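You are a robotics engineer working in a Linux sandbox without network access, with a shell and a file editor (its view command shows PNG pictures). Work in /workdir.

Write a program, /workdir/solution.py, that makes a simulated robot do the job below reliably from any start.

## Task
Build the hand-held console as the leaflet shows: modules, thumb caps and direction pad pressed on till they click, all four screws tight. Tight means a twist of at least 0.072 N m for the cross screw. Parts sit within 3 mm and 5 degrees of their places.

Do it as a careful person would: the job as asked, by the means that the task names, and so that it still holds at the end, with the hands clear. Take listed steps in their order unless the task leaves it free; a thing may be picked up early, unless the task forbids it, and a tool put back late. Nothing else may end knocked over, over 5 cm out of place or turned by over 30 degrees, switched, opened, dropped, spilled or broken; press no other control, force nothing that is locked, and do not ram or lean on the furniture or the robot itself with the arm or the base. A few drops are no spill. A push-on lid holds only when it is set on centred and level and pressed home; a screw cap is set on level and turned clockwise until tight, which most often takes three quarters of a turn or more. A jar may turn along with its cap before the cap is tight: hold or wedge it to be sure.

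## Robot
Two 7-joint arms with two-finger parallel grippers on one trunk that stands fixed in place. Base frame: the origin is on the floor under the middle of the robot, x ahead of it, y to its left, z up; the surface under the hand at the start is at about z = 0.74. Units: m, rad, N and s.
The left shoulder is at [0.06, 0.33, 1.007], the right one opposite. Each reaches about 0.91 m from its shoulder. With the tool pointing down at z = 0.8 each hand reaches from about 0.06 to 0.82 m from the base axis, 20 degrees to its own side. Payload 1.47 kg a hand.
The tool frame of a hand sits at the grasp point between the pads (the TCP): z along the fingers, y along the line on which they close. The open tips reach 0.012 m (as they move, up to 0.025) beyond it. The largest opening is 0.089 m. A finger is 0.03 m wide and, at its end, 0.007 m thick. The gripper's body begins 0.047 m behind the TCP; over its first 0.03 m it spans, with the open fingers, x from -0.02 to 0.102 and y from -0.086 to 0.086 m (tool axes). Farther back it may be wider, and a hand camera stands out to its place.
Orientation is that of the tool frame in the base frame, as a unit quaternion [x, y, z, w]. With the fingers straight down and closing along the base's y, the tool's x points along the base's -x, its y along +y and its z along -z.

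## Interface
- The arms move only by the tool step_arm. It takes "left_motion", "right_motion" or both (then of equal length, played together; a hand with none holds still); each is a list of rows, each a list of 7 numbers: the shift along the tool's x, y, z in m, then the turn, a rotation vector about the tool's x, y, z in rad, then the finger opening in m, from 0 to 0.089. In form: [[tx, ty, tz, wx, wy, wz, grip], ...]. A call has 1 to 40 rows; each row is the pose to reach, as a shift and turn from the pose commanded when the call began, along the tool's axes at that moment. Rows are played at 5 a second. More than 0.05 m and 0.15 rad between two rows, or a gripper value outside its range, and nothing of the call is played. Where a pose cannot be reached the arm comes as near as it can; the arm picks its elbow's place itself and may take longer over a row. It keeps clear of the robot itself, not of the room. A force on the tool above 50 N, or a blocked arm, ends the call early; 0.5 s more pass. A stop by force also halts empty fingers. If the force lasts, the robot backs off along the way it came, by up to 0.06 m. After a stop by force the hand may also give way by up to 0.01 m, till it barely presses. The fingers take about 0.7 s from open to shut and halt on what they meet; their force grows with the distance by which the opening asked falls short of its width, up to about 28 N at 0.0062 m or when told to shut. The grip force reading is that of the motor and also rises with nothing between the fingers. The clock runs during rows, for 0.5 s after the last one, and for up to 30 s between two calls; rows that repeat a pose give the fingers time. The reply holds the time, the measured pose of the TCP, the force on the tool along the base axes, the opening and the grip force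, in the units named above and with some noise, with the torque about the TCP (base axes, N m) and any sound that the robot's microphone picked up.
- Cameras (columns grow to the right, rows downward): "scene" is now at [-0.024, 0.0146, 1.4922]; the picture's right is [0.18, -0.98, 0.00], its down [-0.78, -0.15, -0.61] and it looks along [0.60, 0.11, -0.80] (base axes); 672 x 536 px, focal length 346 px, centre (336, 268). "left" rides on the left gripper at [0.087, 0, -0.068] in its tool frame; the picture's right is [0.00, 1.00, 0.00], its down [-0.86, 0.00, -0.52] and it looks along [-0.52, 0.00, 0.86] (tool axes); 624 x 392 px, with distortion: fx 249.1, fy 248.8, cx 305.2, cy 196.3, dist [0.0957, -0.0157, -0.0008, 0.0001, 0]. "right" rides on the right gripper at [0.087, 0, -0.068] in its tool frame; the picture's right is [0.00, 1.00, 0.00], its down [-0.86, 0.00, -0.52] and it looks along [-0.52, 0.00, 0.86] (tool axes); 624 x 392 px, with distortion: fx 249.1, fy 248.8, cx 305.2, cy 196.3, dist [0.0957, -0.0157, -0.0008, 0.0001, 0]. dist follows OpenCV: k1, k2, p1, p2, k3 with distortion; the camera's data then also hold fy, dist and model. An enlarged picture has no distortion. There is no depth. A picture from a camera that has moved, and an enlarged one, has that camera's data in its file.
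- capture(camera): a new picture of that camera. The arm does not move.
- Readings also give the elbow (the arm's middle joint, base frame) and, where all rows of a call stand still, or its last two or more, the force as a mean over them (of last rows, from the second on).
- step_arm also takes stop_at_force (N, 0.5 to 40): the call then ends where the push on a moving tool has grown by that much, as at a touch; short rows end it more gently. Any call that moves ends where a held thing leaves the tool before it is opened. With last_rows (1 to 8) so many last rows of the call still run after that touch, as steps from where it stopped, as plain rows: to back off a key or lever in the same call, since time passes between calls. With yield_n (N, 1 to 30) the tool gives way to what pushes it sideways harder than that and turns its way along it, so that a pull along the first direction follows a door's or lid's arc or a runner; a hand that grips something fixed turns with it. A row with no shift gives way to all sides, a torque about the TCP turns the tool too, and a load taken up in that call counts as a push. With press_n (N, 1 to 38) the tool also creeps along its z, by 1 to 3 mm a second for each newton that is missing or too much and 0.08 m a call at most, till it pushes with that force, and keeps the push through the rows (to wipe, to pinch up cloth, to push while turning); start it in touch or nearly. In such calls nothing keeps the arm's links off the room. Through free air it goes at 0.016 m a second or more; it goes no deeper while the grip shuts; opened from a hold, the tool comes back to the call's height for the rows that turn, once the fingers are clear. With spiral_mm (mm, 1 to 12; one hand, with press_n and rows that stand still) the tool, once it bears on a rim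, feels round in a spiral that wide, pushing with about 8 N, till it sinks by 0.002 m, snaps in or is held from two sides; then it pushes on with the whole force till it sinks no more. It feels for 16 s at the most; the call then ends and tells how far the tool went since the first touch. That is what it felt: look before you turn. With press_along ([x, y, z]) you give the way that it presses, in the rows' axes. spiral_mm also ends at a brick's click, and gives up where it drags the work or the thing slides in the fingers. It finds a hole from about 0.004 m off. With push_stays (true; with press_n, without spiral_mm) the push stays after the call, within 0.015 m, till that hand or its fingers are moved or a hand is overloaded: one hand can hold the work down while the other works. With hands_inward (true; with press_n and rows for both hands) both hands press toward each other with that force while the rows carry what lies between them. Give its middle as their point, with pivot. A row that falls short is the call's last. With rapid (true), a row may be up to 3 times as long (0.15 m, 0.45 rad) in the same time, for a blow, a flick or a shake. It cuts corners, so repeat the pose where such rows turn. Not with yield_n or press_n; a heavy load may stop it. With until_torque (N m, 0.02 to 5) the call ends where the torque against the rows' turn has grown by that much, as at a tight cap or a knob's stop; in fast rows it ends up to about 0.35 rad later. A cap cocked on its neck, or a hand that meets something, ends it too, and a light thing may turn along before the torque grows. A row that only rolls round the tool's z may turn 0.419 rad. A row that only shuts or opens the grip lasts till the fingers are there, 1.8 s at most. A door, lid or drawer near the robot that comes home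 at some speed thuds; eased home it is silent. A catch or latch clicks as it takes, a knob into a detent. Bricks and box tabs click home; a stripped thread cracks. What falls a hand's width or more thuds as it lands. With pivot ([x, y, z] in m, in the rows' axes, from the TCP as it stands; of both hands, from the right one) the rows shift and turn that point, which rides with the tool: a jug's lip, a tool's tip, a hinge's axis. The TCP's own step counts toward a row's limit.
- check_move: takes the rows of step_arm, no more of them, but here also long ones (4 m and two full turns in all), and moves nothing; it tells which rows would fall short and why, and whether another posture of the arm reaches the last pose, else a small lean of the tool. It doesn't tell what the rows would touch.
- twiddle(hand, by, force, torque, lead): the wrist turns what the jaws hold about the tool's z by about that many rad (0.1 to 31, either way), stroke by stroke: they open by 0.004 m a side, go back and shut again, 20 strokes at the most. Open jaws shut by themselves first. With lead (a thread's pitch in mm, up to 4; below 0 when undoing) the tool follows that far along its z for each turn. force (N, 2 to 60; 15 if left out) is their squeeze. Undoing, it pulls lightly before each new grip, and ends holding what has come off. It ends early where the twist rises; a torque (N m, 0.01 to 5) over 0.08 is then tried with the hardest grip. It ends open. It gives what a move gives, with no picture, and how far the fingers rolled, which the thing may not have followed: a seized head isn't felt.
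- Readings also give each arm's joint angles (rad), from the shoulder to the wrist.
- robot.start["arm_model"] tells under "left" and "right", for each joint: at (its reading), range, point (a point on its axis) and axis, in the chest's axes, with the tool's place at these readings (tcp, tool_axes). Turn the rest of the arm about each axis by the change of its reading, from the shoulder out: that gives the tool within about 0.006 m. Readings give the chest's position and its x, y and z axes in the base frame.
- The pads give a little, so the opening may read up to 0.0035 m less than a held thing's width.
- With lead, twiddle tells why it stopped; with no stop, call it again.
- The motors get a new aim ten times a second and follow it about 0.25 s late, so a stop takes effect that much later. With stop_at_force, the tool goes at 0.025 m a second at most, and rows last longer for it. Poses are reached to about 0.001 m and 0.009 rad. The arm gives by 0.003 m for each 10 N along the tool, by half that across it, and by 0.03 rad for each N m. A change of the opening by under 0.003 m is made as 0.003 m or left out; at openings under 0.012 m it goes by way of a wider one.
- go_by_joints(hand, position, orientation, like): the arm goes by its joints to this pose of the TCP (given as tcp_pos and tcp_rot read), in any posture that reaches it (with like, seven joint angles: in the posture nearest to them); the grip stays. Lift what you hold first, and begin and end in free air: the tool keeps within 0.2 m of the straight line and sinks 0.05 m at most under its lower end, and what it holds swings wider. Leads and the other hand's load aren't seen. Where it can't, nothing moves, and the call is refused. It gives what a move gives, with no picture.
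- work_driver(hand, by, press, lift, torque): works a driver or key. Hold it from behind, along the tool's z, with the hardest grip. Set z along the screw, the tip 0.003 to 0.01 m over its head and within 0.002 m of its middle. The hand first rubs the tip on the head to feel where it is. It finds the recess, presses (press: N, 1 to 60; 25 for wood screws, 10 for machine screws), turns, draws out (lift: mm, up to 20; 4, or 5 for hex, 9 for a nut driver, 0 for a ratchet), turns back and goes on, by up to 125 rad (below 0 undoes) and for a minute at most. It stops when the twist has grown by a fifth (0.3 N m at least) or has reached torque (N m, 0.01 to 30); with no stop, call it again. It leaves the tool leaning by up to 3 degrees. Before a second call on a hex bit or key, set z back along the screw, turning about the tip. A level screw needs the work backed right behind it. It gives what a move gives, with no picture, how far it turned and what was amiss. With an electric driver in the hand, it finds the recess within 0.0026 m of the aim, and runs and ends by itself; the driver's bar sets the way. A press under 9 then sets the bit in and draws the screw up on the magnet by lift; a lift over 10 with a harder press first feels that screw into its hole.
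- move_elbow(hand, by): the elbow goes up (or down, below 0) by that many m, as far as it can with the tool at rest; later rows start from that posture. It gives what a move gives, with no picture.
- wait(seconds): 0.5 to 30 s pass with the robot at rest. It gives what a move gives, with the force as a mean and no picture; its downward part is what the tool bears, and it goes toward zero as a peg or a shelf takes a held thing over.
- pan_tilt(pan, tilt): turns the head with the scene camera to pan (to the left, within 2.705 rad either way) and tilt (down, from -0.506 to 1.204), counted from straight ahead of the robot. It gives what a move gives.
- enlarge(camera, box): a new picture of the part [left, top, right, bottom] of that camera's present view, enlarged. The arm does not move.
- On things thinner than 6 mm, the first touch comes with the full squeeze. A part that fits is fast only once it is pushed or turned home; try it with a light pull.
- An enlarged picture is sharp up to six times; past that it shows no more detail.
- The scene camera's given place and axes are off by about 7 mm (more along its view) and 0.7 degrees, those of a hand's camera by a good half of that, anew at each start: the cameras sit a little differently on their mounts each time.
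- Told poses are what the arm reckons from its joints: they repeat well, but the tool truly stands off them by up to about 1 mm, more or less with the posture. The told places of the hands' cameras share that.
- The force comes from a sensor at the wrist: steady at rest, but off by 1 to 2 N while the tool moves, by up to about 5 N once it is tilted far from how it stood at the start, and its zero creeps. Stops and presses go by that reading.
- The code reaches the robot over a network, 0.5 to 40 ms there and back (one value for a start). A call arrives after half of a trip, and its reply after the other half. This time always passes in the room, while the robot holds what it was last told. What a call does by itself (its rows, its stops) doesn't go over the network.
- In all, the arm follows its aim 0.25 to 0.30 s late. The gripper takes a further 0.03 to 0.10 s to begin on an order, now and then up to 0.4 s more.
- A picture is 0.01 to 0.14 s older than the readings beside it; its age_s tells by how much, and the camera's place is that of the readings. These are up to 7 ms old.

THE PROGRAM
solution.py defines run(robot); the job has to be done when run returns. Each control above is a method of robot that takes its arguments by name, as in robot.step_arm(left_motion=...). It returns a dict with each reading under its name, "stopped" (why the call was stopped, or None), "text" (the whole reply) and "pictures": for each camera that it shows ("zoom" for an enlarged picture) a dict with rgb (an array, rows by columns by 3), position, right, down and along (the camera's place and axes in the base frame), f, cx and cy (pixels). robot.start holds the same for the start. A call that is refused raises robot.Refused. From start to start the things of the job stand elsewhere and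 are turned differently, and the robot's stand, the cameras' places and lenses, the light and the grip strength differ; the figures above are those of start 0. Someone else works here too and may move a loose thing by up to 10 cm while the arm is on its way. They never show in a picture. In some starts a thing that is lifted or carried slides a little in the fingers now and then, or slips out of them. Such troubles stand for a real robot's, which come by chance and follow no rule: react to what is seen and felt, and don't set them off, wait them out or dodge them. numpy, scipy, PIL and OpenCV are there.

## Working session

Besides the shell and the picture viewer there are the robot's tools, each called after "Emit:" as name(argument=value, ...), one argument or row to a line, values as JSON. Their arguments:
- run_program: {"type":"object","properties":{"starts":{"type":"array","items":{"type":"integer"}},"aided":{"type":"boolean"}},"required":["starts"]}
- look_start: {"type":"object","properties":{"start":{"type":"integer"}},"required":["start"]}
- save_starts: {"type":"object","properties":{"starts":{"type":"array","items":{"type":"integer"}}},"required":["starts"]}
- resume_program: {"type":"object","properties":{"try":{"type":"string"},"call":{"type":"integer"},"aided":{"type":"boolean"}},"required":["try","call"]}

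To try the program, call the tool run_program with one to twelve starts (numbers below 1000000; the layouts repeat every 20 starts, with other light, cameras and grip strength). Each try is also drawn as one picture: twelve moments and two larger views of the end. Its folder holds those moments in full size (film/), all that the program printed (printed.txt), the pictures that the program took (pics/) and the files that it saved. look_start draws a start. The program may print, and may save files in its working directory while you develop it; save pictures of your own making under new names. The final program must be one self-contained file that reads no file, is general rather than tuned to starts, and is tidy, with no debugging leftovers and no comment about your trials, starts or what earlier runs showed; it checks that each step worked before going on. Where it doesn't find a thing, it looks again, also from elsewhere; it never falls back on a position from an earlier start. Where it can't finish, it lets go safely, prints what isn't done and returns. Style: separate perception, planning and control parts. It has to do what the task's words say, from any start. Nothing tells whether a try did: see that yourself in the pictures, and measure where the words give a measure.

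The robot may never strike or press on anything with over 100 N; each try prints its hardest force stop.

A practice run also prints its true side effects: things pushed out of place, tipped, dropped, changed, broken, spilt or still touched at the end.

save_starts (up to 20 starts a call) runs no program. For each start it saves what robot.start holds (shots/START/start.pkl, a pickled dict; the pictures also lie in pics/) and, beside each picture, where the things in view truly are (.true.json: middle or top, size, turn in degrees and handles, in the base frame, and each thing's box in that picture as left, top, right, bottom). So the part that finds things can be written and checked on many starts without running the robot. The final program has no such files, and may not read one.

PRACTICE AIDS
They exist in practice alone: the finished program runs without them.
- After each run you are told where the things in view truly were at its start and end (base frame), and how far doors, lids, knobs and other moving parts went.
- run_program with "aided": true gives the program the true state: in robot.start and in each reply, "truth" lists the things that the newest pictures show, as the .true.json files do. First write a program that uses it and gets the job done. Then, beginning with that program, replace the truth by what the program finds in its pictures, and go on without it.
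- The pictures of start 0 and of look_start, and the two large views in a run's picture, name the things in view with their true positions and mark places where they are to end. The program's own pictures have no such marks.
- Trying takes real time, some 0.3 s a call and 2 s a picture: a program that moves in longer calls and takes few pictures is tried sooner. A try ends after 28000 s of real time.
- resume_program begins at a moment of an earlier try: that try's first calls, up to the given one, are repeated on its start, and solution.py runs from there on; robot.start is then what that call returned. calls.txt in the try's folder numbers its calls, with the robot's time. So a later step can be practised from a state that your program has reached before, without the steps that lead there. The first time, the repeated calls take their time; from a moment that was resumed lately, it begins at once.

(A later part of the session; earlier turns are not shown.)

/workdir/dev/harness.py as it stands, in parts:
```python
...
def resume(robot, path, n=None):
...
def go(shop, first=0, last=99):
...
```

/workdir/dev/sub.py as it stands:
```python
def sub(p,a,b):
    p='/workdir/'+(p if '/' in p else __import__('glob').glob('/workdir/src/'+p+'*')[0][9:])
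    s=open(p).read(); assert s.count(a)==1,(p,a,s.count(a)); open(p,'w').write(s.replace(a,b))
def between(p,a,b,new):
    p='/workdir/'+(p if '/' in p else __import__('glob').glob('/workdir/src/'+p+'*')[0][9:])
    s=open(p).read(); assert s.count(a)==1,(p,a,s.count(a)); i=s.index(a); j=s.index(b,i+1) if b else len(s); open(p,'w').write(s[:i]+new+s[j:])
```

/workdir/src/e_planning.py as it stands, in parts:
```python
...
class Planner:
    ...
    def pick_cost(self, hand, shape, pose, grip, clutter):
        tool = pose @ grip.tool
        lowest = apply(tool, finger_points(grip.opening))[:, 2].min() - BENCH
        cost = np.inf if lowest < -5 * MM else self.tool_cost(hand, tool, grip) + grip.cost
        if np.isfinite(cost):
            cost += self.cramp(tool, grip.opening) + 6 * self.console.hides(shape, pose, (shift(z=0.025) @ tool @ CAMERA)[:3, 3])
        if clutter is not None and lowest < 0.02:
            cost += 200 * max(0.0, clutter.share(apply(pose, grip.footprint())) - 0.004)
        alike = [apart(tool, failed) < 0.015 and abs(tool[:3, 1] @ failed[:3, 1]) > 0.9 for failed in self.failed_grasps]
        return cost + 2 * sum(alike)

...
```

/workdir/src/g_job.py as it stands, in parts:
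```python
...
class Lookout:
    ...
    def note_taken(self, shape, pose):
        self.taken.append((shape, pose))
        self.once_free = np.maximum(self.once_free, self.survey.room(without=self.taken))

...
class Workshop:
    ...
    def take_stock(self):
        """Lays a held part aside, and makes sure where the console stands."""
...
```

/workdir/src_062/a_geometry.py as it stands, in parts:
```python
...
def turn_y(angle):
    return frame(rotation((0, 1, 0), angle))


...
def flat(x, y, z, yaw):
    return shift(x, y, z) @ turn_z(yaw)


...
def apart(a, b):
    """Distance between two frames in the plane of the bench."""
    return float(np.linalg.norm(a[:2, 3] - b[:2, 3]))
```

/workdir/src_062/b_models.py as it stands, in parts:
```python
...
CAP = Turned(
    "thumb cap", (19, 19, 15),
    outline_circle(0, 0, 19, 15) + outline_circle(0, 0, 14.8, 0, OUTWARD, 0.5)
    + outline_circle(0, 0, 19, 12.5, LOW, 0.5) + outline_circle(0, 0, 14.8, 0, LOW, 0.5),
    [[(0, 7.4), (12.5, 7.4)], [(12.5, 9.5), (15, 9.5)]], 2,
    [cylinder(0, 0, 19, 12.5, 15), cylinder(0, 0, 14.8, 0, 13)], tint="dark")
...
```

```bash
cd /workdir; cat src/e_planning.py | sed -n 1,420p
```

```text
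# ======================================================================== planning: arms and grips

DOWN = np.diag([1.0, -1.0, -1.0, 1.0])
CAMERA_LEAN = np.arctan2(0.5175, 0.8557)
CAMERA = shift(0.087, 0, -0.068) @ turn_y(-CAMERA_LEAN) @ turn_z(np.pi / 2)
WIDE_OPEN, RELEASE = 0.089, 6.5 * MM
SHOULDER_RADIUS, POST_RADII = 0.165, (0.19, 0.225, 0.225)
BENCH = 0.74
ABOVE_ALL = BENCH + 0.066
OVER_PARTS, OVER_BARE = 0.031, 0.012
BODY = np.array([(x, y, z) for x in (-0.025, 0.105) for y in (-0.086, 0, 0.086) for z in (-0.047, -0.08)]
                + [(0.125, y, z) for y in (-0.05, 0, 0.05) for z in (-0.06, -0.12)]
                + [(0.056 * np.cos(a), 0.056 * np.sin(a), z) for a in np.arange(12) * np.pi / 6
                   for z in (-0.077, -0.12, -0.18, -0.24, -0.3)])


def finger_points(width):
    """Points on the outside of both fingers, in the tool frame."""
    half, tip = width / 2, finger_reach(width)
    ends = [(x, y, 0.0 if abs(x) < 0.014 else -0.002) for x in np.linspace(-0.015, 0.015, 11) for y in (0, 0.0035, 0.007)]
    backs = [(x, 0.0145, z) for x in np.linspace(-0.0095, 0.0095, 5) for z in (-0.009, -0.02)]
    return np.array([(x, side * (half + y), tip + z) for x, y, z in ends + backs for side in (-1, 1)])


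def corners_of(shape):
    return np.array(list(itertools.product((-0.5, 0.5), (-0.5, 0.5), (0, 1)))) * shape.size


def equivalents(shape, pose, steps=12):
    """The poses in which the part looks the same."""
    period = shape.period or 2 * np.pi / steps
    return [pose @ turn_z(k * period) for k in range(int(round(2 * np.pi / period)))]


class Kinematics:
    """One arm's joints, from the model that the robot gives."""

    def __init__(self, model, chest):
        self.axes = unit(model["axis"]) @ chest[:3, :3].T
        self.points = apply(chest, model["point"])
        self.at = np.array(model["at"])
        self.low, self.high = np.array(model["range"]).T
        self.tool = chest @ frame(Rotation.from_matrix(np.array(model["tool_axes"]).T).as_matrix(), model["tcp"])
        self.shoulder = self.points[0]
        self.posts = np.array([self.shoulder, self.shoulder * [1, -1, 1], self.shoulder * [-1, 0, 1]])[:, :2]
        self.barred = []

    def forward(self, joints):
        """The tool's pose, and a point on each joint's axis with that axis."""
        rot, pos = np.eye(3), np.zeros(3)
        points, axes = np.empty((7, 3)), np.empty((7, 3))
        for k, (point, axis, angle) in enumerate(zip(self.points, self.axes, joints - self.at)):
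            points[k], axes[k] = rot @ point + pos, rot @ axis
            rot = rot @ rotation(axis, angle)
            pos = points[k] - rot @ point
        return frame(rot, pos) @ self.tool, points, axes

    def seed(self, pose):
        wrist = pose[:3, 3] - 0.247 * pose[:3, 2] - self.shoulder
        joints = np.array([np.sign(self.axes[0, 2]) * np.arctan2(wrist[1], wrist[0]), 0.3, 0, 1.5, 0, 1.3, 0])
        tool, _, axes = self.forward(joints)
        rest = tool[:3, :3].T @ pose[:3, :3]
        joints[6] = np.arctan2(rest[1, 0] - rest[0, 1], rest[0, 0] + rest[1, 1]) * np.sign(axes[6] @ tool[:3, 2])
        return joints

    def solve(self, pose, seed=None):
        """Joint angles for the pose, with the elbow up; None where there are none."""
        if np.linalg.norm(pose[:3, 3] - 0.2 * pose[:3, 2] - self.shoulder) > 0.79:
            return None
        joints = self.seed(pose) if seed is None else np.array(seed, float)
        for _ in range(50):
            tool, points, axes = self.forward(joints)
            miss = np.r_[pose[:3, 3] - tool[:3, 3], 0.3 * Rotation.from_matrix(pose[:3, :3] @ tool[:3, :3].T).as_rotvec(),
                         -0.004 * joints[2]]
            jacobian = np.vstack([np.cross(axes, tool[:3, 3] - points).T, 0.3 * axes.T, 0.004 * np.eye(7)[2]])
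            change = np.linalg.solve(jacobian.T @ jacobian + 1e-5 * np.eye(7), jacobian.T @ miss)
            joints = wrap(joints + change * min(1.0, 0.4 / max(np.abs(change).max(), 1e-9)))
            joints[3] = np.clip(joints[3] % (2 * np.pi), 0.45, 3.3) if joints[3] < -2 else max(joints[3], 0.45)
            if np.abs(change).max() < 1e-3:
                break
        within = np.all((joints > self.low + 0.03) & (joints < self.high - 0.03))
        return joints if within and np.linalg.norm(miss[:6]) < 1 * MM else None

    def strain(self, pose):
        """How awkward the pose is for the arm; infinite where it should not be tried."""
        joints = self.solve(pose)
        if joints is None:
            return np.inf
        room = np.minimum(joints - self.low, self.high - joints)
        points = self.forward(joints)[1]
        wrist = np.r_[points[[4, 6]], apply(pose, [(0, 0, -0.07)])]
        off_posts = (np.linalg.norm(wrist[:, None, :2] - self.posts, axis=2) - POST_RADII).min()
        if joints[3] < 0.6 or room.min() < 0.1 or points[3:6, 2].min() < BENCH + 0.13 or off_posts < 0:
            return np.inf
        refusals = sum(apart(pose, other) < 0.12 and pose[:3, 2] @ other[:3, 2] > 0.85 for other in self.barred)
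        return float(3 * np.clip(0.5 - room, 0, None).sum() + 3 * max(0.0, 1.0 - joints[3])
                     + 2 * max(0.0, 0.35 - abs(joints[5])) + 0.1 * abs(joints[6]) + 0.1 * abs(joints[4])
                     + 30 * max(0.0, 0.05 - off_posts) + 3 * refusals)

    def route(self, start, goal, depth=3):
        """Postures between which joint motion keeps the tool near the straight line."""
        middle = self.forward((start + goal) / 2)[0]
        straight = (self.forward(start)[0][:3, 3] + self.forward(goal)[0][:3, 3]) / 2
        away = middle[:3, 3] - straight
        if depth and (np.linalg.norm(away) > 0.06 or away[2] < -0.008):
            via = self.solve(frame(middle[:3, :3], straight), (start + goal) / 2)
            if via is not None:
                return self.route(start, via, depth - 1) + self.route(via, goal, depth - 1)
        return [goal]


class Room:
    """What the hands have to keep off: the bench with the things on it, and the leaflet at its back."""

    def __init__(self):
        self.foot, self.half_width = flat(0.78, 0.1, BENCH, 0), 2.0
        self.survey = None

    def gaps(self, points):
        """How far the points are in front of the leaflet's face, or beside it."""
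        local = apply(inverse(self.foot @ turn_y(LEAFLET_LEAN)), points)
        return np.maximum(-local[..., 0], np.abs(local[..., 1]) - self.half_width)

    def gap(self, points):
        return float(self.gaps(points).min())

    def crowding(self, tool, width):
        """By how much the gripper at this pose comes nearer to the leaflet than it should; infinite on the bench."""
        body = apply(tool, BODY)
        low = body[body[:, 2] < BENCH + OVER_PARTS]
        if len(low) and (low[:, 2].min() < BENCH + OVER_BARE or self.survey.spare[self.survey.plan.cells(low)].min() < 0.028):
            return np.inf
        return max(0.0, 0.008 - self.gap(body), 0.003 - self.gap(apply(tool, finger_points(width))))

    def admits(self, tool, width):
        return self.crowding(tool, width) == 0


class Grip:
    """A way to take a part: where the finger tips are in the part's frame, and how far apart.

    At a yaw of zero the fingers close along the part's y. A lean turns the tool about that line, a roll across it.
    `edge` is how far from the middle of the fingers' ends the part is taken, `axle` the height of a lying round part.
    In a `bearing` grip the fingers' ends are set on the part. `rest` is the part's pose over a place on the bench
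    at which it is laid down, `leeway` how far short of the grip the fingers may be stopped, and `shortfall` by how
    much their opening may read less than the width.
    """

    def __init__(self, x, y, tips, yaw, width, play=12, edge=0, lean=0.0, roll=0.0, axle=None, risk=0.0, bearing=False,
                 shortfall=3.6):
        self.tips, self.width, self.bearing, self.shortfall = tips * MM, width * MM, bearing, shortfall * MM
        self.rest, self.leeway = np.eye(4), max(1.2 * MM, 3.2 * MM - self.tips)
        self.opening = min(WIDE_OPEN, self.width + play * MM)
        self.cost = risk + 2 * float(np.hypot(lean, roll))
        tool = (flat(x * MM, y * MM, 0, yaw) @ DOWN @ turn_y(lean) @ turn_x(roll)
                @ shift(-edge * MM, 0, -finger_reach(self.width)))
        lack = self.tips - apply(tool, np.r_[finger_points(self.width), finger_points(self.opening)])[:, 2].min()
        aside = 0.0 if axle is None else (axle * MM - lack) * np.tan(roll)
        self.tool = shift(z=lack) @ turn_z(yaw) @ shift(y=aside) @ turn_z(-yaw) @ tool

    def footprint(self):
        """Points of the part's frame that the fingers sweep or lean over, with a margin."""
        ys = np.linspace(self.width / 2, self.opening / 2 + 0.0095, 12)
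        return apply(self.tool, [(x, side * y, finger_reach(self.width) - back) for x in np.linspace(-0.017, 0.017, 24)
                                 for y in ys for side in (-1, 1) for back in (0, 0, 0.012)])


class OddGrip(Grip):
    """A grip on a part that has fallen. It is laid down as near to its proper attitude as the hand can lean
    while the gripper's body keeps the given headroom over the bench."""

    ATTITUDES = np.array([DOWN @ turn_y(lean) @ turn_x(roll)
                          for lean in np.arange(-25, 37) * 0.03 for roll in np.arange(-4, 5) * 0.08])

    def __init__(self, shape, tool, width, opening, bite, cost, headroom):
        self.tool, self.width, self.opening, self.bearing = tool, width, opening, False
        self.leeway, self.shortfall = max(1.2 * MM, bite - 2 * MM), min(7 * MM, 0.65 * width)
        hold, ups = inverse(tool), self.ATTITUDES[:, 2, :3].T
        part, fingers, body = ((points @ ups).min(axis=0) for points in (apply(hold, shape.hull), finger_points(opening), BODY))
        floors = np.minimum(part, fingers - 0.5 * MM)
        misses = np.abs(np.arccos(np.clip((hold @ shape.own)[:3, 2] @ ups, -1, 1)) - tilt_of(shape.own))
        costs = 3 * misses + 10 * np.clip(misses - 1.3, 0, 0.6) + 80 * (part - floors) + 0.4 * np.arccos(-ups[2])
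        costs[body - floors < headroom + 0.5 * MM] = np.inf
        best = np.argmin(costs)
        laid = self.ATTITUDES[best] @ hold
        self.rest = turn_z(-yaw_of(laid)) @ shift(*-apply(laid, shape.middle)[:2], -floors[best]) @ laid
        self.cost = cost + costs[best]


def approaches(shape, pose, walls):
    """Tool frames at the part's middle whose fingers close on opposite faces of it, nearly so, or along given walls."""
    body = pose @ shape.own
    body, turns = (body, (0, np.pi / 2)) if shape.body.period else (spun(body, UP), np.arange(6) * np.pi / 6)
    lines = [body[:3, 2]] + [(body @ turn_z(turn))[:3, 1] for turn in turns]
    lines = [line for line in lines if abs(line[2]) < 0.65]
    lines += [unit([*unit(line[:2]), np.sign(line[2]) * max(0.15, abs(line[2]) - 0.3)]) for line in lines if abs(line[2]) > 0.25]
    lines += [wall for wall in walls if all(abs(wall @ line) < 0.995 for line in lines)]
    for line, lean in itertools.product(lines + [-line for line in lines], (-0.52, -0.42, -0.2, 0, 0.3, 0.6, 0.88, 1.0, 1.07)):
        down = unit(line * line[2] - UP)
        yield frame(np.c_[np.cross(line, down), line, down], apply(pose, shape.middle)) @ turn_y(lean)


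def pinches(points):
    """Where the fingers' ends may go to pinch a part whose points are given along the tool's axes, from its middle.

    Each comes as a cost, the middle between the ends, the width, and how far inside the pads the part is met.
    """
    nearest, side = points[:, 2].min(), np.abs(points[:, 0]).max()
    edges = np.unique(np.round(np.linspace(-1, 1, 9) * min(0.02, 0.0105 + 0.3 * side), 3))
    for edge, depth in itertools.product(edges, np.arange(nearest + 3 * MM, min(8 * MM, nearest + 0.034), 1.25 * MM)):
        inside = np.minimum(0.015 - np.abs(points[:, 0] - edge), depth - points[:, 2])
        sure, near = points[inside > 2 * MM], points[inside > -1.5 * MM, 1]
        if len(sure) < 6 or np.ptp(near) > np.ptp(sure[:, 1]) + 1 * MM:
            continue
        faces = sure[:, 1].min(), sure[:, 1].max()
        met = [(inside > 2 * MM) & (np.abs(points[:, 1] - face) < 0.3 * MM) for face in faces]
        first, second = (points[contact].mean(axis=0) * [1, 0, 1] for contact in met)
        width, bite = faces[1] - faces[0], min(inside[contact].max() for contact in met)
        skew = np.linalg.norm(first - second) / max(width, 1 * MM)
        if 4 * MM < width < WIDE_OPEN - 0.008 and skew < 0.9:
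            cost = max(4 * skew, 14 * skew - 4) + 50 * np.linalg.norm(first + second) + 300 * max(0.0, 5 * MM - bite) + 5 * abs(edge)
            yield cost, (edge, np.mean(faces), depth), width, bite


def either_way(x, y, tips, yaw, width, play=12, leans=(0,), edge=9, risk=0.0):
    """A grip with the camera on one side or the other. A leaning one takes the part near the lower finger corner."""
    return [Grip(x, y, tips, yaw + turn, width, play, -edge * np.sign(lean), lean, risk=risk)
            for turn in (0, np.pi) for lean in leans]


def looking_at(point, distance, yaw, slant=0.0):
    """The tool's pose at which the camera has the point a little above the middle of its picture.

    Without a slant the camera is right over the point; with one it stands off to the tool's x.
    """
    rot = turn_z(yaw) @ DOWN @ turn_y(CAMERA_LEAN - 0.17 - slant)
    sight = (rot @ CAMERA)[:3, :3] @ [0, -np.sin(0.17), np.cos(0.17)]
    return frame(rot[:3, :3], np.asarray(point) - distance * sight - rot[:3, :3] @ CAMERA[:3, 3])


def spread_out(poses, count):
    """Some of the poses, as differently turned as can be."""
    turns = Rotation.from_matrix([pose[:3, :3] for pose in poses])
    axes = np.array([pose[:3, 2] for pose in poses])
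    nearest, chosen = np.full(len(poses), np.inf), [0]
    while len(chosen) < min(count, len(poses)):
        last = chosen[-1]
        other = (turns * turns[last].inv()).magnitude() + np.linalg.norm(axes - axes[last], axis=1)
        nearest = np.minimum(nearest, other)
        chosen.append(int(np.argmax(nearest)))
    return [poses[k] for k in chosen]


def free_places(survey, room, size, margin, yaws):
    """Level poses at which a thing of this size stands on bare bench, with the room left round each."""
    places = np.stack(np.meshgrid(np.arange(0.28, 0.68, 0.008), np.arange(-0.3, 0.45, 0.008)), axis=-1).reshape(-1, 2)
    radius = min(size[1] / 2, 0.014)
    xs, ys = (np.linspace(radius - s / 2, s / 2 - radius, int(s / 0.012) + 1) for s in size[:2])
    spots = np.array([(x, y, 0) for x in xs for y in ys])
    for yaw in yaws:
        spare = room[survey.plan.cells(places[:, None] + apply(turn_z(yaw), spots)[:, :2])].min(axis=1) - radius
        yield yaw, places[spare > margin], spare[spare > margin]


def relay_places(survey, shape, pose, shoulders):
    """Free places for a part that both hands reach, the best first."""
    room = survey.room(without=[(shape, pose)])
    found = []
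    for yaw, places, spare in free_places(survey, room, shape.size, 0.012, np.radians(np.arange(0, 180, 30))):
        reach = np.linalg.norm(places[:, None] - np.array(shoulders)[:, :2], axis=2)
        cost = (10 * np.clip(np.maximum(reach - 0.58, 0.36 - reach), 0, None).sum(axis=1)
                + 30 * np.clip(0.045 - spare, 0, None) + 0.5 * np.linalg.norm(places - pose[:2, 3], axis=1)
                + 20 * np.clip(survey.front_edge() + 0.06 + shape.radius / 2 - places[:, 0], 0, None))
        if len(places):
            found += [(cost.min(), flat(*places[np.argmin(cost)], survey.height, yaw + turn)) for turn in (0, np.pi)]
    return sorted(found, key=lambda entry: entry[0])


def work_spot(survey, seen_at, shoulders):
    """Where the back shell is best built on: within reach of the nearer hand for sure, and of both if possible."""
    room = survey.room(without=[(BACK, seen_at)])
    near, far = sorted(shoulders, key=lambda shoulder: np.linalg.norm(shoulder - seen_at[:3, 3]))
    best = np.inf, seen_at
    here = [(yaw_of(seen_at), seen_at[None, :2, 3], np.array([0.03]))]
    options = free_places(survey, room, BACK.size, 0.012, yaw_of(seen_at) + np.radians(np.arange(-90, 90, 10)))
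    for moved, (yaw, places, spare) in enumerate(itertools.chain(here, options)):
        if not len(places):
            continue
        corners, ends = (places[:, None] + apply(turn_z(yaw), points)[:, :2]
                         for points in (corners_of(BACK)[::2], [(-0.086, 0, 0), (0.086, 0, 0)]))
        first, second = np.linalg.norm(corners - near[:2], axis=2), np.linalg.norm(ends - far[:2], axis=2)
        cost = (40 * np.clip(np.maximum(first - 0.68, 0.29 - first), 0, None).max(axis=1)
                + np.clip(15 * np.maximum(second - 0.65, 0.33 - second).max(axis=1), 0, 0.9) + 0.5 * second.max(axis=1)
                + 20 * np.clip(survey.front_edge() + 0.05 - corners[..., 0].min(axis=1), 0, None)
                + 30 * np.clip(0.032 - spare, 0, None) + 0.05 * abs(wrap(yaw - yaw_of(seen_at))) + 0.1 * bool(moved))
        if cost.min() < best[0]:
            best = cost.min(), flat(*places[np.argmin(cost)], seen_at[2, 3], yaw)
    return best[1]

# ======================================================================== planning: the steps of the leaflet

QUARTER = np.pi / 2
LEANS = (0, 0.3, -0.3, 0.6, -0.6)


class Step:
    """One part and its seat in the console.

    `guide` is the fitted part that the seat belongs to, `entry` the height over the seat at which the part
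    first meets it, and `slack` the height up to which a part that has come to rest counts as gone in. A part that
    clicks home has a `crown`, the point on its top where it may be pressed, and the `forces` that it takes while
    it is held. A `snug` one has to be felt into its sockets.
    """

    def __init__(self, shape, seat, guide, grips, entry, slack=2.0, crown=None, forces=(), snug=False):
        self.shape, self.seat, self.guide, self.grips = shape, shift(*np.array(seat) * MM), guide, grips
        self.entry, self.slack, self.forces, self.snug = entry * MM, slack * MM, forces, snug
        self.crown = None if crown is None else np.array(crown) * MM

    def seats(self):
        """The poses in the console that the part may be brought to."""
        return [seat @ inverse(self.shape.own) for seat in equivalents(self.shape.body, self.seat, 24)]


def two_ways(tips, along_y, along_x, **slants):
    return either_way(0, 0, tips, 0, along_y, **slants) + either_way(0, 0, tips, QUARTER, along_x, **slants)


def screw_grips(leans, turns=(0,), skews=(0,)):
    """Grips on a lying screw's head, near a finger corner. Fingers that come askew turn the screw as they close."""
    grips = []
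    for turn, skew, lean in itertools.product(turns, skews, leans):
        tips, edge = (-0.2, 3 / np.tan(2 * lean) - 14.5 * np.sign(lean)) if lean else (0.9, -11.5)
        grips += [Grip(0, 0, tips, turn + skew, 9, 10 - 16 * abs(roll) + 4 * abs(skew), edge, lean, roll, 4.7, 2 * abs(skew),
                       shortfall=6.6 if lean else 3.6) for roll in ((0,) if skew else (0, 0.12, -0.12))]
    return grips


END_TO_END = [Grip(-3, 0, 0.9, side * QUARTER + skew, 13, 9, edge, risk=2.5 + 2 * abs(skew), shortfall=6.6)
              for side in (-1, 1) for skew in np.arange(-3, 4) * 0.12 for edge in (-12.7, 12.7)]
ROLLS = (0, 0.15, -0.15, 0.27, -0.27, 0.38, -0.38)
BY_THE_NECK = [Grip(15, 0, 2 - 3 * abs(roll), 0, 27, 12 - 10 * abs(roll), roll=roll, axle=12.3) for roll in ROLLS]
BY_THE_SHAFT = [Grip(x, 0, 1.7 - 3 * abs(roll), yaw, 6, 8, lean=lean, roll=roll, axle=11.3 + x / 15.5, risk=1 - x / 30)
                for x in (-22, -45) for yaw in (0, np.pi) for roll in ROLLS for lean in (0, 0.3, -0.3) if not (lean and roll)]
BY_THE_FINS = [Grip(0, 0, 7.6, yaw, 20, bearing=True) for yaw in (0, np.pi)]
BY_THE_CAPACITORS = [Grip(-0.7, 3, 7.6, yaw, 6.9, bearing=True) for yaw in (0, np.pi)]
INNER_STEPS = [
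    *(Step(SPEAKER, (x, -31, 3), BACK, [Grip(0, 0, 3.8, 0, 28)], 4) for x in (-57.5, 57.5)),
    Step(BATTERY, (0, 7, 3), BACK, two_ways(3.8, 36, 60), 4),
    Step(BOARD, (0, 4, 13), BACK, either_way(86, -16, 15, QUARTER, 28.6), 7),
    Step(AMPLIFIER, (33.15, 4, 15.8), BOARD, BY_THE_CAPACITORS, 6, 3.5, (0, 0, 14.4), (18, 26, 34), True),
    Step(PROCESSOR, (-23.75, 4, 15.8), BOARD, BY_THE_FINS, 6, 3.5, (0, 0, 14.6), (18, 26, 34), True),
    Step(SCREEN, (0, 4, 31.5), BOARD, either_way(0, 0, 1, 0, 58), 5),
    Step(FRONT, (0, 0, 14), BACK, either_way(0, -39, 21.5, 0, 32, 16), 26, 4.5),
]
SCREW_STEPS = [Step(LYING_SCREW, (x, y, 48.2), FRONT, screw_grips([0]), 3.3, 1.3) for x, y in SCREW_HOLES]
OUTER_STEPS = [
    Step(PAD, (-86, -12, 35.3), FRONT, [Grip(0, 0, 9, 0, 27)], 7, 3.5, (0, 0, 14), (10, 19)),
    *(Step(CAP, (x, 23, 36), FRONT, [Grip(0, 0, 10.5, 0, 19)], 9, 4, (0, 0, 15), (6, 11)) for x in (-86, 86)),
]
LOOSE_GRIPS = {
    BACK: either_way(0, -53.5, 4.5, 0, 3, 20) + either_way(0, 53.5, 4.5, 0, 3, 14),
    SPEAKER: [Grip(0, 0, 1.5, 0, 28, edge=-9 * np.sign(lean), lean=lean) for lean in LEANS],
    BATTERY: two_ways(1.5, 36, 60, leans=LEANS),
    BOARD: [grip for yaw in (QUARTER, QUARTER - 0.7, QUARTER + 0.7)
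            for grip in either_way(86, -16, 15, yaw, 28.6, leans=LEANS, edge=4)]
    + [grip for x, y in SCREEN_POSTS for yaw in (0, QUARTER)
       for grip in either_way(x, y, 10.5, yaw, 9, leans=LEANS, risk=1.0)],
    AMPLIFIER: two_ways(1.5, 34, 24, leans=LEANS),
    PROCESSOR: two_ways(1.5, 40, 40, leans=LEANS),
    SCREEN: either_way(0, 0, 1, 0, 58, leans=LEANS, edge=13),
    FRONT: either_way(0, -39, 12, 0, 32, 16, leans=LEANS) + either_way(0, 43, 12, 0, 24, 16, leans=LEANS),
    PAD: [Grip(0, 0, 6, 0, 27, edge=-9 * np.sign(lean), lean=lean) for lean in LEANS],
    CAP: [Grip(0, 0, 6, 0, 19, edge=-9 * np.sign(lean), lean=lean) for lean in LEANS],
    LYING_SCREW: screw_grips(LEANS + (0.8, -0.8), (0, np.pi), (0, 0.45, -0.45, 0.85, -0.85)) + END_TO_END,
    LYING_DRIVER: BY_THE_NECK + BY_THE_SHAFT,
}
PLATE = 42 * MM
BUTTON_TOPS = [np.array((x, y, 32)) * MM for x, y in BUTTONS]
FROM_BEHIND = shift(z=74.5 * MM) @ turn_x(np.pi)
HANDLE_WIDTH = 32 * MM


def tip_of(load):
    """The held screwdriver's tip in the tool frame."""
    return apply(load.hold @ LYING_DRIVER.own, (0, 0, DRIVER_TIP))


class Console:
    """Where the console stands and what has been fitted so far."""

    def __init__(self):
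        self.pose = None
        self.fitted = []

    def blockers(self, but=None):
        return [(shape.solids, self.pose @ seat) for shape, seat in self.fitted if shape is not but]

    def seat_of(self, part):
        return next(seat for shape, seat in self.fitted if shape is part)

    def pose_of(self, part):
        return self.pose @ self.seat_of(part)

    def gap(self, points):
        """How far the points are from the console and from all that stands out of it."""
        outline = np.array([box(0, 0, 0.24, 0.11, 0, 0.051)])
        return np.inf if self.pose is None else float(clearances(points, outline, self.pose).min())

    def beneath(self, pose, margin=0.0):
        """Whether the console stands under this place, or within the margin of it."""
        return self.gap([(*pose[:2, 3], BENCH + 0.025)]) < margin

    def clearances(self, points):
        """How far each point is from the fitted parts."""
        if self.gap(points) > 0.01:
            return np.full(len(points), 0.01)
        return np.min([np.full(len(points), 0.01)] + [clearances(points, *blocker) for blocker in self.blockers()], axis=0)
```

```bash
cd /workdir; python3 - <<'E'
exec(open('dev/sub.py').read())
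sub('e_','''        alike = [apart(tool, failed) < 0.015 and abs(tool[:3, 1] @ failed[:3, 1]) > 0.9 for failed in self.failed_grasps]
        return cost + 2 * sum(alike)''','''        tried = [apart(tool, failed) < 0.015 and abs(tool[:3, 1] @ failed[:3, 1]) > 0.9 for failed in self.failed_grasps]
        return cost + 2 * sum(tried)''')
E
cat > dev/m16.py <<'E'
def main(robot):
    shop = resume(robot, '069_start53*/ck_18.pkl', 2058)
    shop.lookout.last_seen[CAP] = flat(.362, .0266, .8128, 0.7) @ turn_y(.7)
    shop.lookout.note_taken(CAP, flat(.599, -.116, .74, 0))
    shop.hands[1].parked = False; shop.hands[1].opening = .049
    shop.take_stock()
    go(shop, 19)
E
./mk m16; sed -n 420,620p src/e_planning.py; ./ln 069 118 142 260
```

```text
        return np.min([np.full(len(points), 0.01)] + [clearances(points, *blocker) for blocker in self.blockers()], axis=0)

    def hides(self, part, pose, eye):
        """The share of a loose part that the console hides from the eye."""
        if not self.beneath(pose, 0.07):
            return 0.0
        points = apply(pose, part.walls[::len(part.walls) // 40 | 1]) + 2 * MM * UP
        return float(np.any([hidden(points, eye, *blocker) for blocker in self.blockers()], axis=0).mean())

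    def admits(self, part, pose, play):
        """Whether a loose part can lie at this pose: not sunk into the bench or the console, and not a fitted look-alike."""
        points, middle = apply(pose, part.walls[::len(part.walls) // 90 | 1]), apply(pose, part.middle)
        taken = [apply(self.pose @ seat, spot) for shape, seat in self.fitted
                 for spot in [shape.middle] * (shape is part.body) + BUTTON_TOPS * (shape is BOARD and part is SCREW)]
        return (all(np.linalg.norm(spot - middle) > 0.008 for spot in taken) and points[:, 2].min() > BENCH - 3 * MM - play
                and np.mean(self.clearances(points) < -play) < 0.15)

    def leaves_be(self, part, pose):
        """Whether a part at this pose lies as it was laid out: level, and on the bench or on its trestles."""
        return near_level(part, pose) and pose[2, 3] < BENCH + part.rests.max() + 5 * MM and not self.beneath(pose)

    def remove(self, step):
        self.fitted = [(shape, seat) for shape, seat in self.fitted if not np.allclose(seat, step.seat)]

    def top_shell(self):
        return FRONT if any(shape is FRONT for shape, _ in self.fitted) else BACK

    def correct(self, part, seen_at):
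        self.pose = seen_at @ inverse(self.seat_of(part))


class Way:
    """A way to move a part: by which hand and grip, from which of its like poses, to where and at what cost."""

    def __init__(self, cost=np.inf, hand=None, grip=None, start=None, goal=None):
        self.cost, self.hand, self.grip, self.start, self.goal = cost, hand, grip, start, goal


def cheapest(ways):
    return min(ways, key=lambda way: way.cost, default=Way())


class Planner:
    """Chooses hands, grips and places to look from."""

    def __init__(self, hands, room, console):
        self.hands, self.room, self.console = hands, room, console
        self.failed_grasps = []

    def viewpoint(self, point, distance, hands):
        """A hand and a pose from which its camera looks down on the point."""
        ways = []
        for hand in hands:
            outward = np.arctan2(*(point - hand.arm.shoulder)[1::-1])
            far = 3 * np.linalg.norm(point - hand.arm.shoulder) + 0.2 * hand.parked + 2 * (hand.load is None)
            for turn, slant in itertools.product((0, -0.7, 0.7, -1.5, 1.5, 3), (0, -0.3, 0.3, -0.6)):
                pose = hand.raised(looking_at(point, distance, outward + turn, slant))
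                if self.room.admits(pose, WIDE_OPEN):
                    ways.append(Way(hand.arm.strain(pose) + far + 2 * abs(slant) + 0.05 * abs(turn), hand, goal=pose))
                    if ways[-1].cost < far + 0.25:
                        break
        return cheapest(ways)

    def calibration_poses(self, hand, pose):
        """Poses from which the hand's camera sees a shell from many sides."""
        poses = [hand.raised(looking_at(apply(pose, (x, 0, 0)), distance, yaw, slant))
                 for x, distance, slant in ((0, 0.2, 0), (0.04, 0.21, 0.37), (-0.04, 0.21, 0.37), (0, 0.24, -0.35))
                 for yaw in np.radians([0, 45, -45, 90, -90, 135, -135, 180])]
        poses = [p for p in poses if self.room.admits(p, WIDE_OPEN) and hand.arm.strain(p) < 1.5]
        return sorted(spread_out(poses, 7), key=lambda p: hand.arm.solve(p)[6]) if poses else []

    def first_within_reach(self, hand, poses):
        """The first of the poses that the hand can take over the things on the bench, or else the last."""
        poses = [hand.raised(pose) for pose in poses]
        return next((p for p in poses if self.room.admits(p, hand.opening) and hand.arm.strain(p) < 3), poses[-1])

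    def tool_cost(self, hand, tool, grip):
        crowding = max(self.room.crowding(tool, grip.opening), 0.006 - self.console.gap(apply(tool, BODY)))
        cost = np.inf if crowding > 0.008 else hand.arm.strain(tool)
        return cost if np.isinf(cost) else 600 * crowding + max(cost, hand.arm.strain(shift(z=0.07) @ tool))

    def cramp(self, tool, opening):
        """The cost of fingers that come too near to the parts of the console."""
        return 1000 * max(0.0, 2 * MM - self.console.clearances(apply(tool, finger_points(opening)) + 1.5 * MM * UP).min())

    def odd_grips(self, shape, pose):
        """For each approach to a fallen part, the best grips for which the fingers find room."""
        def free(grip):
            tool = pose @ grip.tool
            fingers = apply(tool, finger_points(grip.opening))
            floor = BENCH + (7.5 * MM if self.console.gap(fingers) < -2 * MM else 0.5 * MM)
            return (fingers[:, 2].min() > floor and self.room.admits(tool, grip.opening)
                    and self.console.clearances(np.r_[fingers, fingers - 0.02 * tool[:3, 2]]).min() > 1 * MM)
        grips = []
        for axes in approaches(shape, pose, self.console.pose[:3, :2].T if self.console.beneath(pose, 0.04) else []):
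            local = inverse(pose) @ axes
            ways = [(local @ shift(*place) @ shift(z=-finger_reach(width)), width, width + play, bite, cost + risk)
                    for cost, place, width, bite in pinches(apply(inverse(local), shape.walls))
                    for play, risk in ((0.012, 0), (0.006, 0.4))]
            least = np.inf
            for headroom in (OVER_PARTS, OVER_BARE):
                ranked = sorted((OddGrip(shape, *way, headroom) for way in ways), key=lambda grip: grip.cost)
                grip = next(filter(free, (grip for grip in ranked if grip.cost < least - 0.3)), None)
                if grip is None:
                    break
                grips.append(grip)
                least = grip.cost
        return sorted(grips, key=lambda grip: grip.cost)

    def pick_cost(self, hand, shape, pose, grip, clutter):
        tool = pose @ grip.tool
        lowest = apply(tool, finger_points(grip.opening))[:, 2].min() - BENCH
        cost = np.inf if lowest < -5 * MM else self.tool_cost(hand, tool, grip) + grip.cost
        if np.isfinite(cost):
            cost += self.cramp(tool, grip.opening) + 6 * self.console.hides(shape, pose, (shift(z=0.025) @ tool @ CAMERA)[:3, 3])
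        if clutter is not None and lowest < 0.02:
            cost += 200 * max(0.0, clutter.share(apply(pose, grip.footprint())) - 0.004)
        tried = [apart(tool, failed) < 0.015 and abs(tool[:3, 1] @ failed[:3, 1]) > 0.9 for failed in self.failed_grasps]
        return cost + 2 * sum(tried)

    def seat_cost(self, hand, seat, grip):
        return self.tool_cost(hand, seat @ grip.tool, grip) + self.cramp(seat @ grip.tool, grip.width + RELEASE)

    def bench_cost(self, hand, place, grip):
        return self.tool_cost(hand, place @ grip.rest @ grip.tool, grip)

    def choose(self, found, goals, grips, cost_there, hands=None):
        """The cheapest way from where the part lies to one of the goals, which come with a cost each."""
        ways = []
        for hand, grip in itertools.product(hands or self.hands, grips):
            starts = [found.pose] if isinstance(grip, OddGrip) else equivalents(found.shape, found.pose)
            here = cheapest(Way(self.pick_cost(hand, found.shape, pose, grip, found.clutter), start=pose) for pose in starts)
            if here.cost < cheapest(ways).cost:
                there = cheapest(Way(cost + cost_there(hand, goal, grip), goal=goal) for cost, goal in goals)
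                ways.append(Way(here.cost + there.cost + 0.1 * hand.parked, hand, grip, here.start, there.goal))
        return cheapest(ways)

    def to_seat(self, step, found):
        seats = [(0, self.console.pose @ seat) for seat in step.seats()]
        return self.choose(found, seats, step.grips, self.seat_cost) if near_level(found.shape, found.pose) else Way()

    def loose_grips(self, found):
        """The grips by which the part can be moved to another place on the bench."""
        shape, pose = found.shape, found.pose
        if shape.radius > 0.04 or (self.console.leaves_be(shape, pose) and not self.console.beneath(pose, shape.radius + 0.02)):
            return LOOSE_GRIPS[shape]
        return LOOSE_GRIPS[shape] * near_level(shape, pose) + self.odd_grips(shape, pose)

    def bench_goals(self, shape, pose, survey):
        """Free places for the part that both hands reach, each with a cost."""
        places = relay_places(survey, shape, pose, [hand.arm.shoulder for hand in self.hands])
        if shape.period == 0 and places:
            return [(places[0][0], place) for place in equivalents(shape, places[0][1])]
        return places

    def to_relay(self, step, found, survey):
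        """The way to a free place on the bench from which the part is easily fitted."""
        goals = [(cost + self.to_seat(step, Found(found.shape, place)).cost, place)
                 for cost, place in self.bench_goals(found.shape, found.pose, survey)]
        return self.choose(found, [goal for goal in goals if np.isfinite(goal[0])], self.loose_grips(found), self.bench_cost)

    def aside(self, hand, survey):
        """Where the hand can lay down what it holds."""
        load = hand.load
        way = cheapest(Way(cost + self.bench_cost(hand, place, load.grip), goal=place)
                       for cost, place in self.bench_goals(load.shape, load.source, survey))
        return load.source if np.isinf(way.cost) else way.goal

    def upright(self, hand, point, tip):
        """The tool's pose, pointing down, that has the tip of what it holds at the point."""
        outward = np.arctan2(*(point - hand.arm.shoulder)[1::-1])
        poses = [flat(*point, outward + turn) @ DOWN @ shift(*-tip) for turn in (0, 0.8, -0.8)]
        return cheapest(Way(hand.arm.strain(pose), goal=pose) for pose in poses)

    def driving_hand(self):
        """The hand that best reaches all four screws with the screwdriver."""
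        tip = apply(inverse(FROM_BEHIND), (0, 0, DRIVER_TIP))
        points = [apply(self.console.pose @ step.seat, (0, 0, 0.03)) for step in SCREW_STEPS]
        return cheapest(Way(sum(min(50, self.upright(hand, point, tip).cost) for point in points)
                            - 2 * np.sign(hand.arm.shoulder[1]), hand) for hand in self.hands).hand

    def meeting(self, side_hand, rear_hand, beside):
        """Where the screwdriver is held for the hand that takes it by the neck and the one that takes it from behind."""
        ways = []
        toward = np.sign(rear_hand.arm.shoulder[1])
        for x, y, turn, rise, spin in itertools.product((0.4, 0.48), (-0.07, 0, 0.07), (0, 0.4, -0.4), (0.7, 1.0), (0, 0.5, -0.5)):
            pose = flat(x, y, BENCH + 0.19, toward * QUARTER + turn) @ turn_y(QUARTER - rise) @ turn_z(spin)
            cost = sum(hand.arm.strain(pose @ tool @ shift(z=-back))
                       for hand, tool in ((side_hand, beside), (rear_hand, FROM_BEHIND)) for back in (0, 0.1))
            ways.append(Way(cost + abs(spin) + abs(turn), goal=pose))
        return cheapest(ways).goal
 #1040 t1289 go_b r [0.41 0.46 -0.01 1.67 0. 0.65 0.01] p [675. -69.5 929.4] F [0.5 -0.2 0.3] M [0. 100. 10.] w88.8 g0 
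 recognise screwdriver [1041, 1042] (728.9 -57.9 739.3 yaw 76.7) q0.70 s301 rating 0.70 moved 
 best_turn screwdriver [1043, 1044] (728.8 -57.6 741.9 yaw 76.6) q0.73 s263 rating 0.73 moved [0.27 0.25 2.54 0. 0. -3.08]
> look_over_bench [155s]
 #1045 t1292 go_b r [-0.09 -0.44 0. 2.52 -0.07 0.88 0.34] p [436.5 -375. 966.1] F [0.2 -0.2 0.5] M [20. 60. 10.] w88.8 g0 
 #1046 t1295 go_b r [-1.2 -0.33 0. 2.28 0.01 1.2 0.01] p [200.5 -680.7 1001.5] F [0.1 -0.2 0.1] M [0. 30. -10.] w88.8 g0 
> glance [157s]
 #1047 t1296 pan_ r [-1.2 -0.33 0. 2.28 0.01 1.2 0.01] {'pan': 0.1, 'tilt': 0.88} p [200.5 -680.7 1001.5] F [0.4 0.2 0.1] M [-40. 70. -10.] w88.8 g0 
 head [4.61 3.03 7.07 0.74 16.02 -15.04] 10
> relay screwdriver way 20.59 right w6 gcost 3.10 to (528.0 -12.0 740.0 yaw -120.0) [164s]
> pick screwdriver way 20.59 right w6 gcost 3.10 to (528.0 -12.0 740.0 yaw -120.0) [164s]
 #1057 t1302 go_b r [-0.16 -0.24 0. 2.44 0.15 0.83 1.23] p [462.8 -375.7 926.2] F [0.1 -0.3 0.4] M [30. 50. -10.] w88.8 g0 
 #1058 t1303 go_b r [0.15 0.25 -0. 2.01 0.25 0.75 1.63] p [594.4 -221.6 886.8] F [0.5 -0.2 0.6] M [10. 100. 20.] w88.8 g0 
 #1059 t1305 go_b r [0.29 0.88 0.03 1.14 0.27 0.99 1.97] p [726.2 -68.6 848.6] F [0.4 -0.2 0.6] M [0. 70. 10.] w88.8 g0 
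 #1060 t1306 step r 2x[0 14.] p [726.1 -68.9 848.5] F [0.3 -0.3 0.3] M [10. 50. 10.] w13.6 g0 
 track screwdriver [1061, 1062] (728.8 -58.3 741.6 yaw 76.6) q0.71 s133 moved [-0.65 -0.19 -0.3 0. 0. -0.28]
 #1063 t1310 step r 2x[45.58 0.15 1.03 -0.8 -4.59 1.89 14.] p [716.3 -109.9 834.5] F [0.6 -0.3 0.3] M [10. 110. 10.] w13.6 g0 
 #1064 t1312 step r 3x[6.33 0.03 19.47 0.03 -0.16 0.33 14.] sf5 p [716.2 -110.2 813.5] F [0.1 -0.5 0.3] M [40. 40. 0.] w13.6 g0 
 settle_fit screwdriver [1061, 1062, 1065, 1066] (729.0 -58.0 740.7 yaw 76.6) q0.64 s207 moved [0.31 -0.12 -0.83 0. 0. 0.71]
 settle_fit screwdriver [1065, 1066] (728.9 -58.6 741.0 yaw 76.7) q0.75 s101 moved [-0.56 -0.09 0.31 0. 0. 1.56]
 #1067 t1313 step r 2x[12.44 0.4 -3.34 -0.23 0.36 -0.4 14.] sf6 p [712.6 -122.6 812.8] F [0.1 -0.1 0.3] M [-20. 40. 0.] w13.6 g0 
 #1068 t1320 step r 30x[0.04 -0.04 44.18 -0.03 0. 0.07 14.] sf3.5 p [715.9 -110.5 774.2] F [-0.2 -0.3 1.1] M [-10. 50. 0.] w13.6 g1 STOP30
setback: the fingers met something beside the screwdriver
> take_stock [178s]
> clear_hands [178s]
```

Emit:
resume_program(
  try="069_start53",
  call=2058,
)

```text
start 53: the program ran to its end; ended at 3383 s after 302 calls; force stops 0; side effects: none; picture: runs/070_start53/film.png
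truly, at the start (base frame, m): beige back shell middle [0.614, 0.165, 0.76], turned -90.0 degrees; silver flat battery middle [0.536, -0.179, 0.745], turned -34.0 degrees; green main board middle [0.75, 0.169, 0.77], turned 79.0 degrees; black screen middle [0.707, 0.435, 0.757], turned -91.0 degrees; teal front shell middle [0.5, 0.457, 0.754], turned -108.0 degrees; round speaker middle [0.484, 0.128, 0.744], turned -74.0 degrees; round speaker middle [0.48, 0.075, 0.744], turned -75.0 degrees; blue processor module middle [0.535, -0.038, 0.747], turned 59.0 degrees; red amplifier module middle [0.449, -0.102, 0.747], turned 110.0 degrees; black thumb cap middle [0.644, -0.022, 0.748], turned 33.0 degrees; black thumb cap middle [0.601, -0.117, 0.748], turned 19.0 degrees; orange direction pad middle [0.441, -0.218, 0.747], turned -169.0 degrees; cross screw middle [0.424, 0.106, 0.744], turned 108.0 degrees; cross screw middle [0.71, -0.194, 0.744], turned -3.0 degrees; cross screw middle [0.594, -0.242, 0.744], turned 24.0 degrees; cross screw middle [0.554, -0.104, 0.744], turned -143.0 degrees
truly, at the end (base frame, m): beige back shell middle [0.33, -0.07, 0.76], turned -90.0 degrees; green main board middle [0.334, -0.07, 0.769], turned -90.0 degrees; black screen middle [0.334, -0.071, 0.774], turned 90.0 degrees; teal front shell middle [0.33, -0.07, 0.769], turned -90.0 degrees; round speaker middle [0.3, -0.129, 0.747], turned -44.0 degrees; black thumb cap middle [0.353, 0.016, 0.785], turned 38.0 degrees; black thumb cap middle [0.353, -0.156, 0.785], turned 91.0 degrees; orange direction pad middle [0.352, -0.103, 0.784], turned -123.0 degrees; panel trestle middle [0.564, -0.737, 0.755], turned -90.0 degrees
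DONE
```

```bash
cd /workdir; ./ev 070 100 200; grep -n "sound\|click\|thud" runs/070_start53/log.txt | cut -c1-260
```

```text
18:TASK 19 fit the thumb cap
29: RT thumb cap [2074..] (319.3 21.0 795.1 yaw 154.9 tilt 166.1) q0.38 s42 rating 0.38
36: RT thumb cap [2084..] (325.5 15.8 798.0 yaw -19.6 tilt 119.2) q0.40 s134 rating 0.40
38:> look_over_bench [1252s]
44:> find_fallen thumb cap [1261s]
61: RT thumb cap [2116..] (644.5 -17.1 737.1 yaw -84.2 tilt 10.2) q0.87 s165 rating 0.87
67: RT thumb cap [2125..] (644.7 -19.6 738.5 yaw 25.1 tilt 0.2) q0.84 s167 rating 0.84
68:> to_seat way 0.04 right w19 gcost 0.00 to (351.9 17.0 776.6 yaw 29.9 tilt 0.1)
109:CHECKPOINT 19 call 2169
110:TASK 20 fit the thumb cap
115:> find_on_bench thumb cap [1323s]
121: best_turn thumb cap [2173] (519.3 29.7 738.5 yaw -0.0 tilt 0.0) q0.40 s12 rating 0.40
125: best_turn thumb cap [2177] (519.4 29.8 738.2 yaw -0.0 tilt 0.0) q0.30 s9 rating 0.30
134:> look_over_bench [1333s]
146: best_turn thumb cap [2202] (517.1 28.6 739.5 yaw 0.0 tilt 0.0) q0.46 s14 rating 0.46
150: best_turn thumb cap [2206] (516.2 33.8 740.3 yaw 0.0 tilt 0.0) q0.33 s10 rating 0.33
151:> look_over_bench [1347s]
163: best_turn thumb cap [2221] (517.1 28.5 739.7 yaw -0.0 tilt 0.0) q0.43 s14 rating 0.43
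164:> look_over_bench [1357s]
188:> find_fallen thumb cap [1375s]
197: RT thumb cap [2251..] (690.2 -28.2 762.6 yaw -33.1 tilt 41.3) q0.12 s32 rating 0.03
204: RT thumb cap [2260..] (526.1 34.0 745.0 yaw -167.5 tilt 75.6) q0.69 s263 rating 0.69
210: RT thumb cap [2269..] (526.2 34.0 744.3 yaw -167.5 tilt 75.5) q0.68 s130 rating 0.68
211:> to_seat way inf 
212:> look_over_bench [1407s]
219:> to_relay way 1.79 left w19 gcost 1.13 odd tilt 50 rest 3 to (464.0 84.0 740.0 yaw 150.0 tilt 0.0)
255: best_turn thumb cap [2316] (464.5 84.6 739.8 yaw -0.0 tilt 0.0) q1.00 s30 rating 1.00
256:> to_seat way 0.00 left w19 gcost 0.00 to (354.4 -155.1 775.6 yaw -59.5 tilt 0.2)
298:CHECKPOINT 20 call 2354
```

View /workdir/runs/070_start53/film.png

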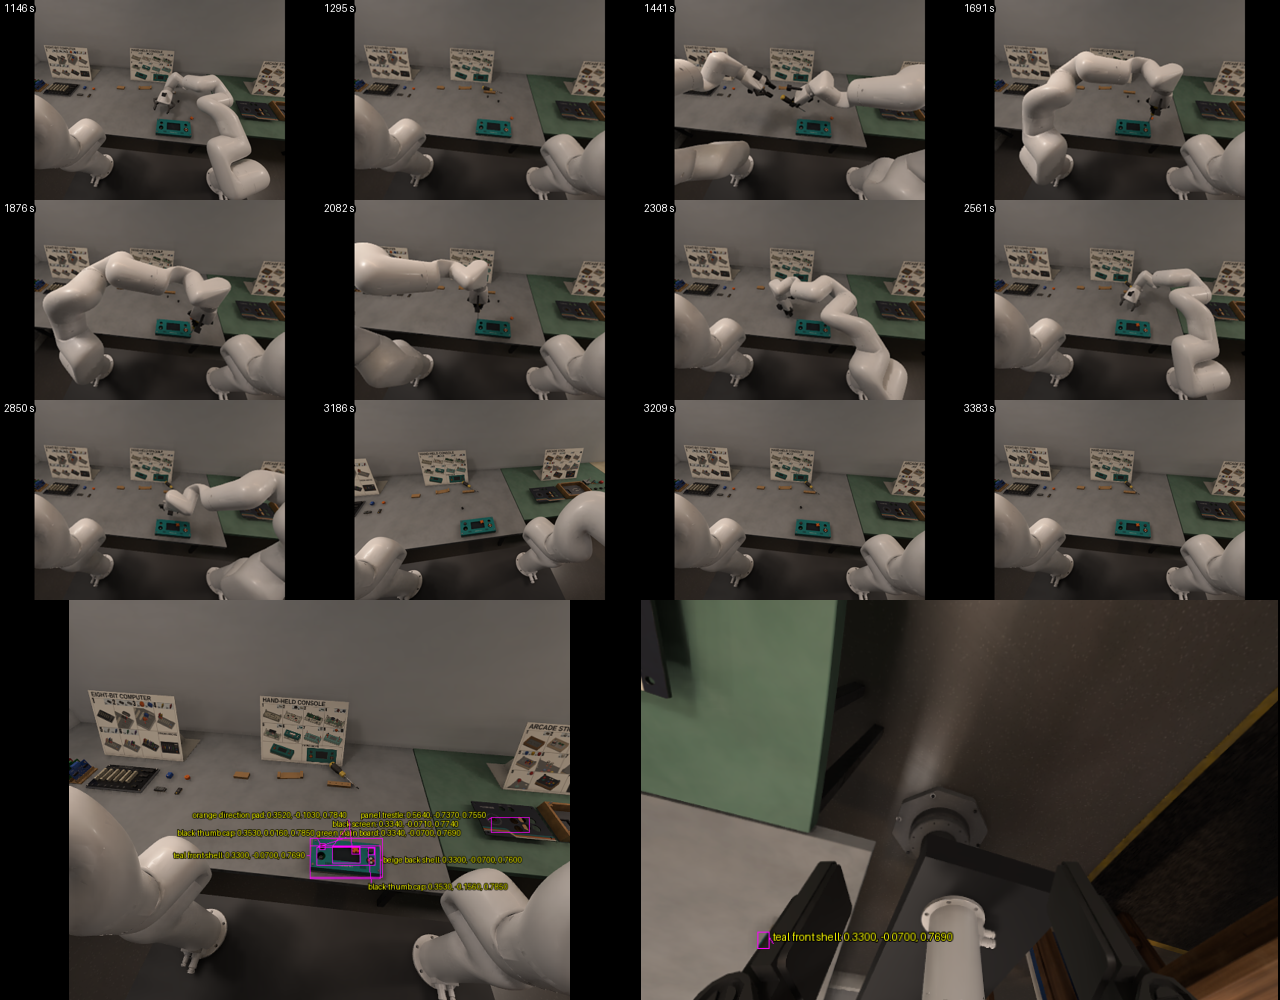

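```bash
cd /workdir; cp -r src src_070; ./mk m1
```

```text
(no output)
```

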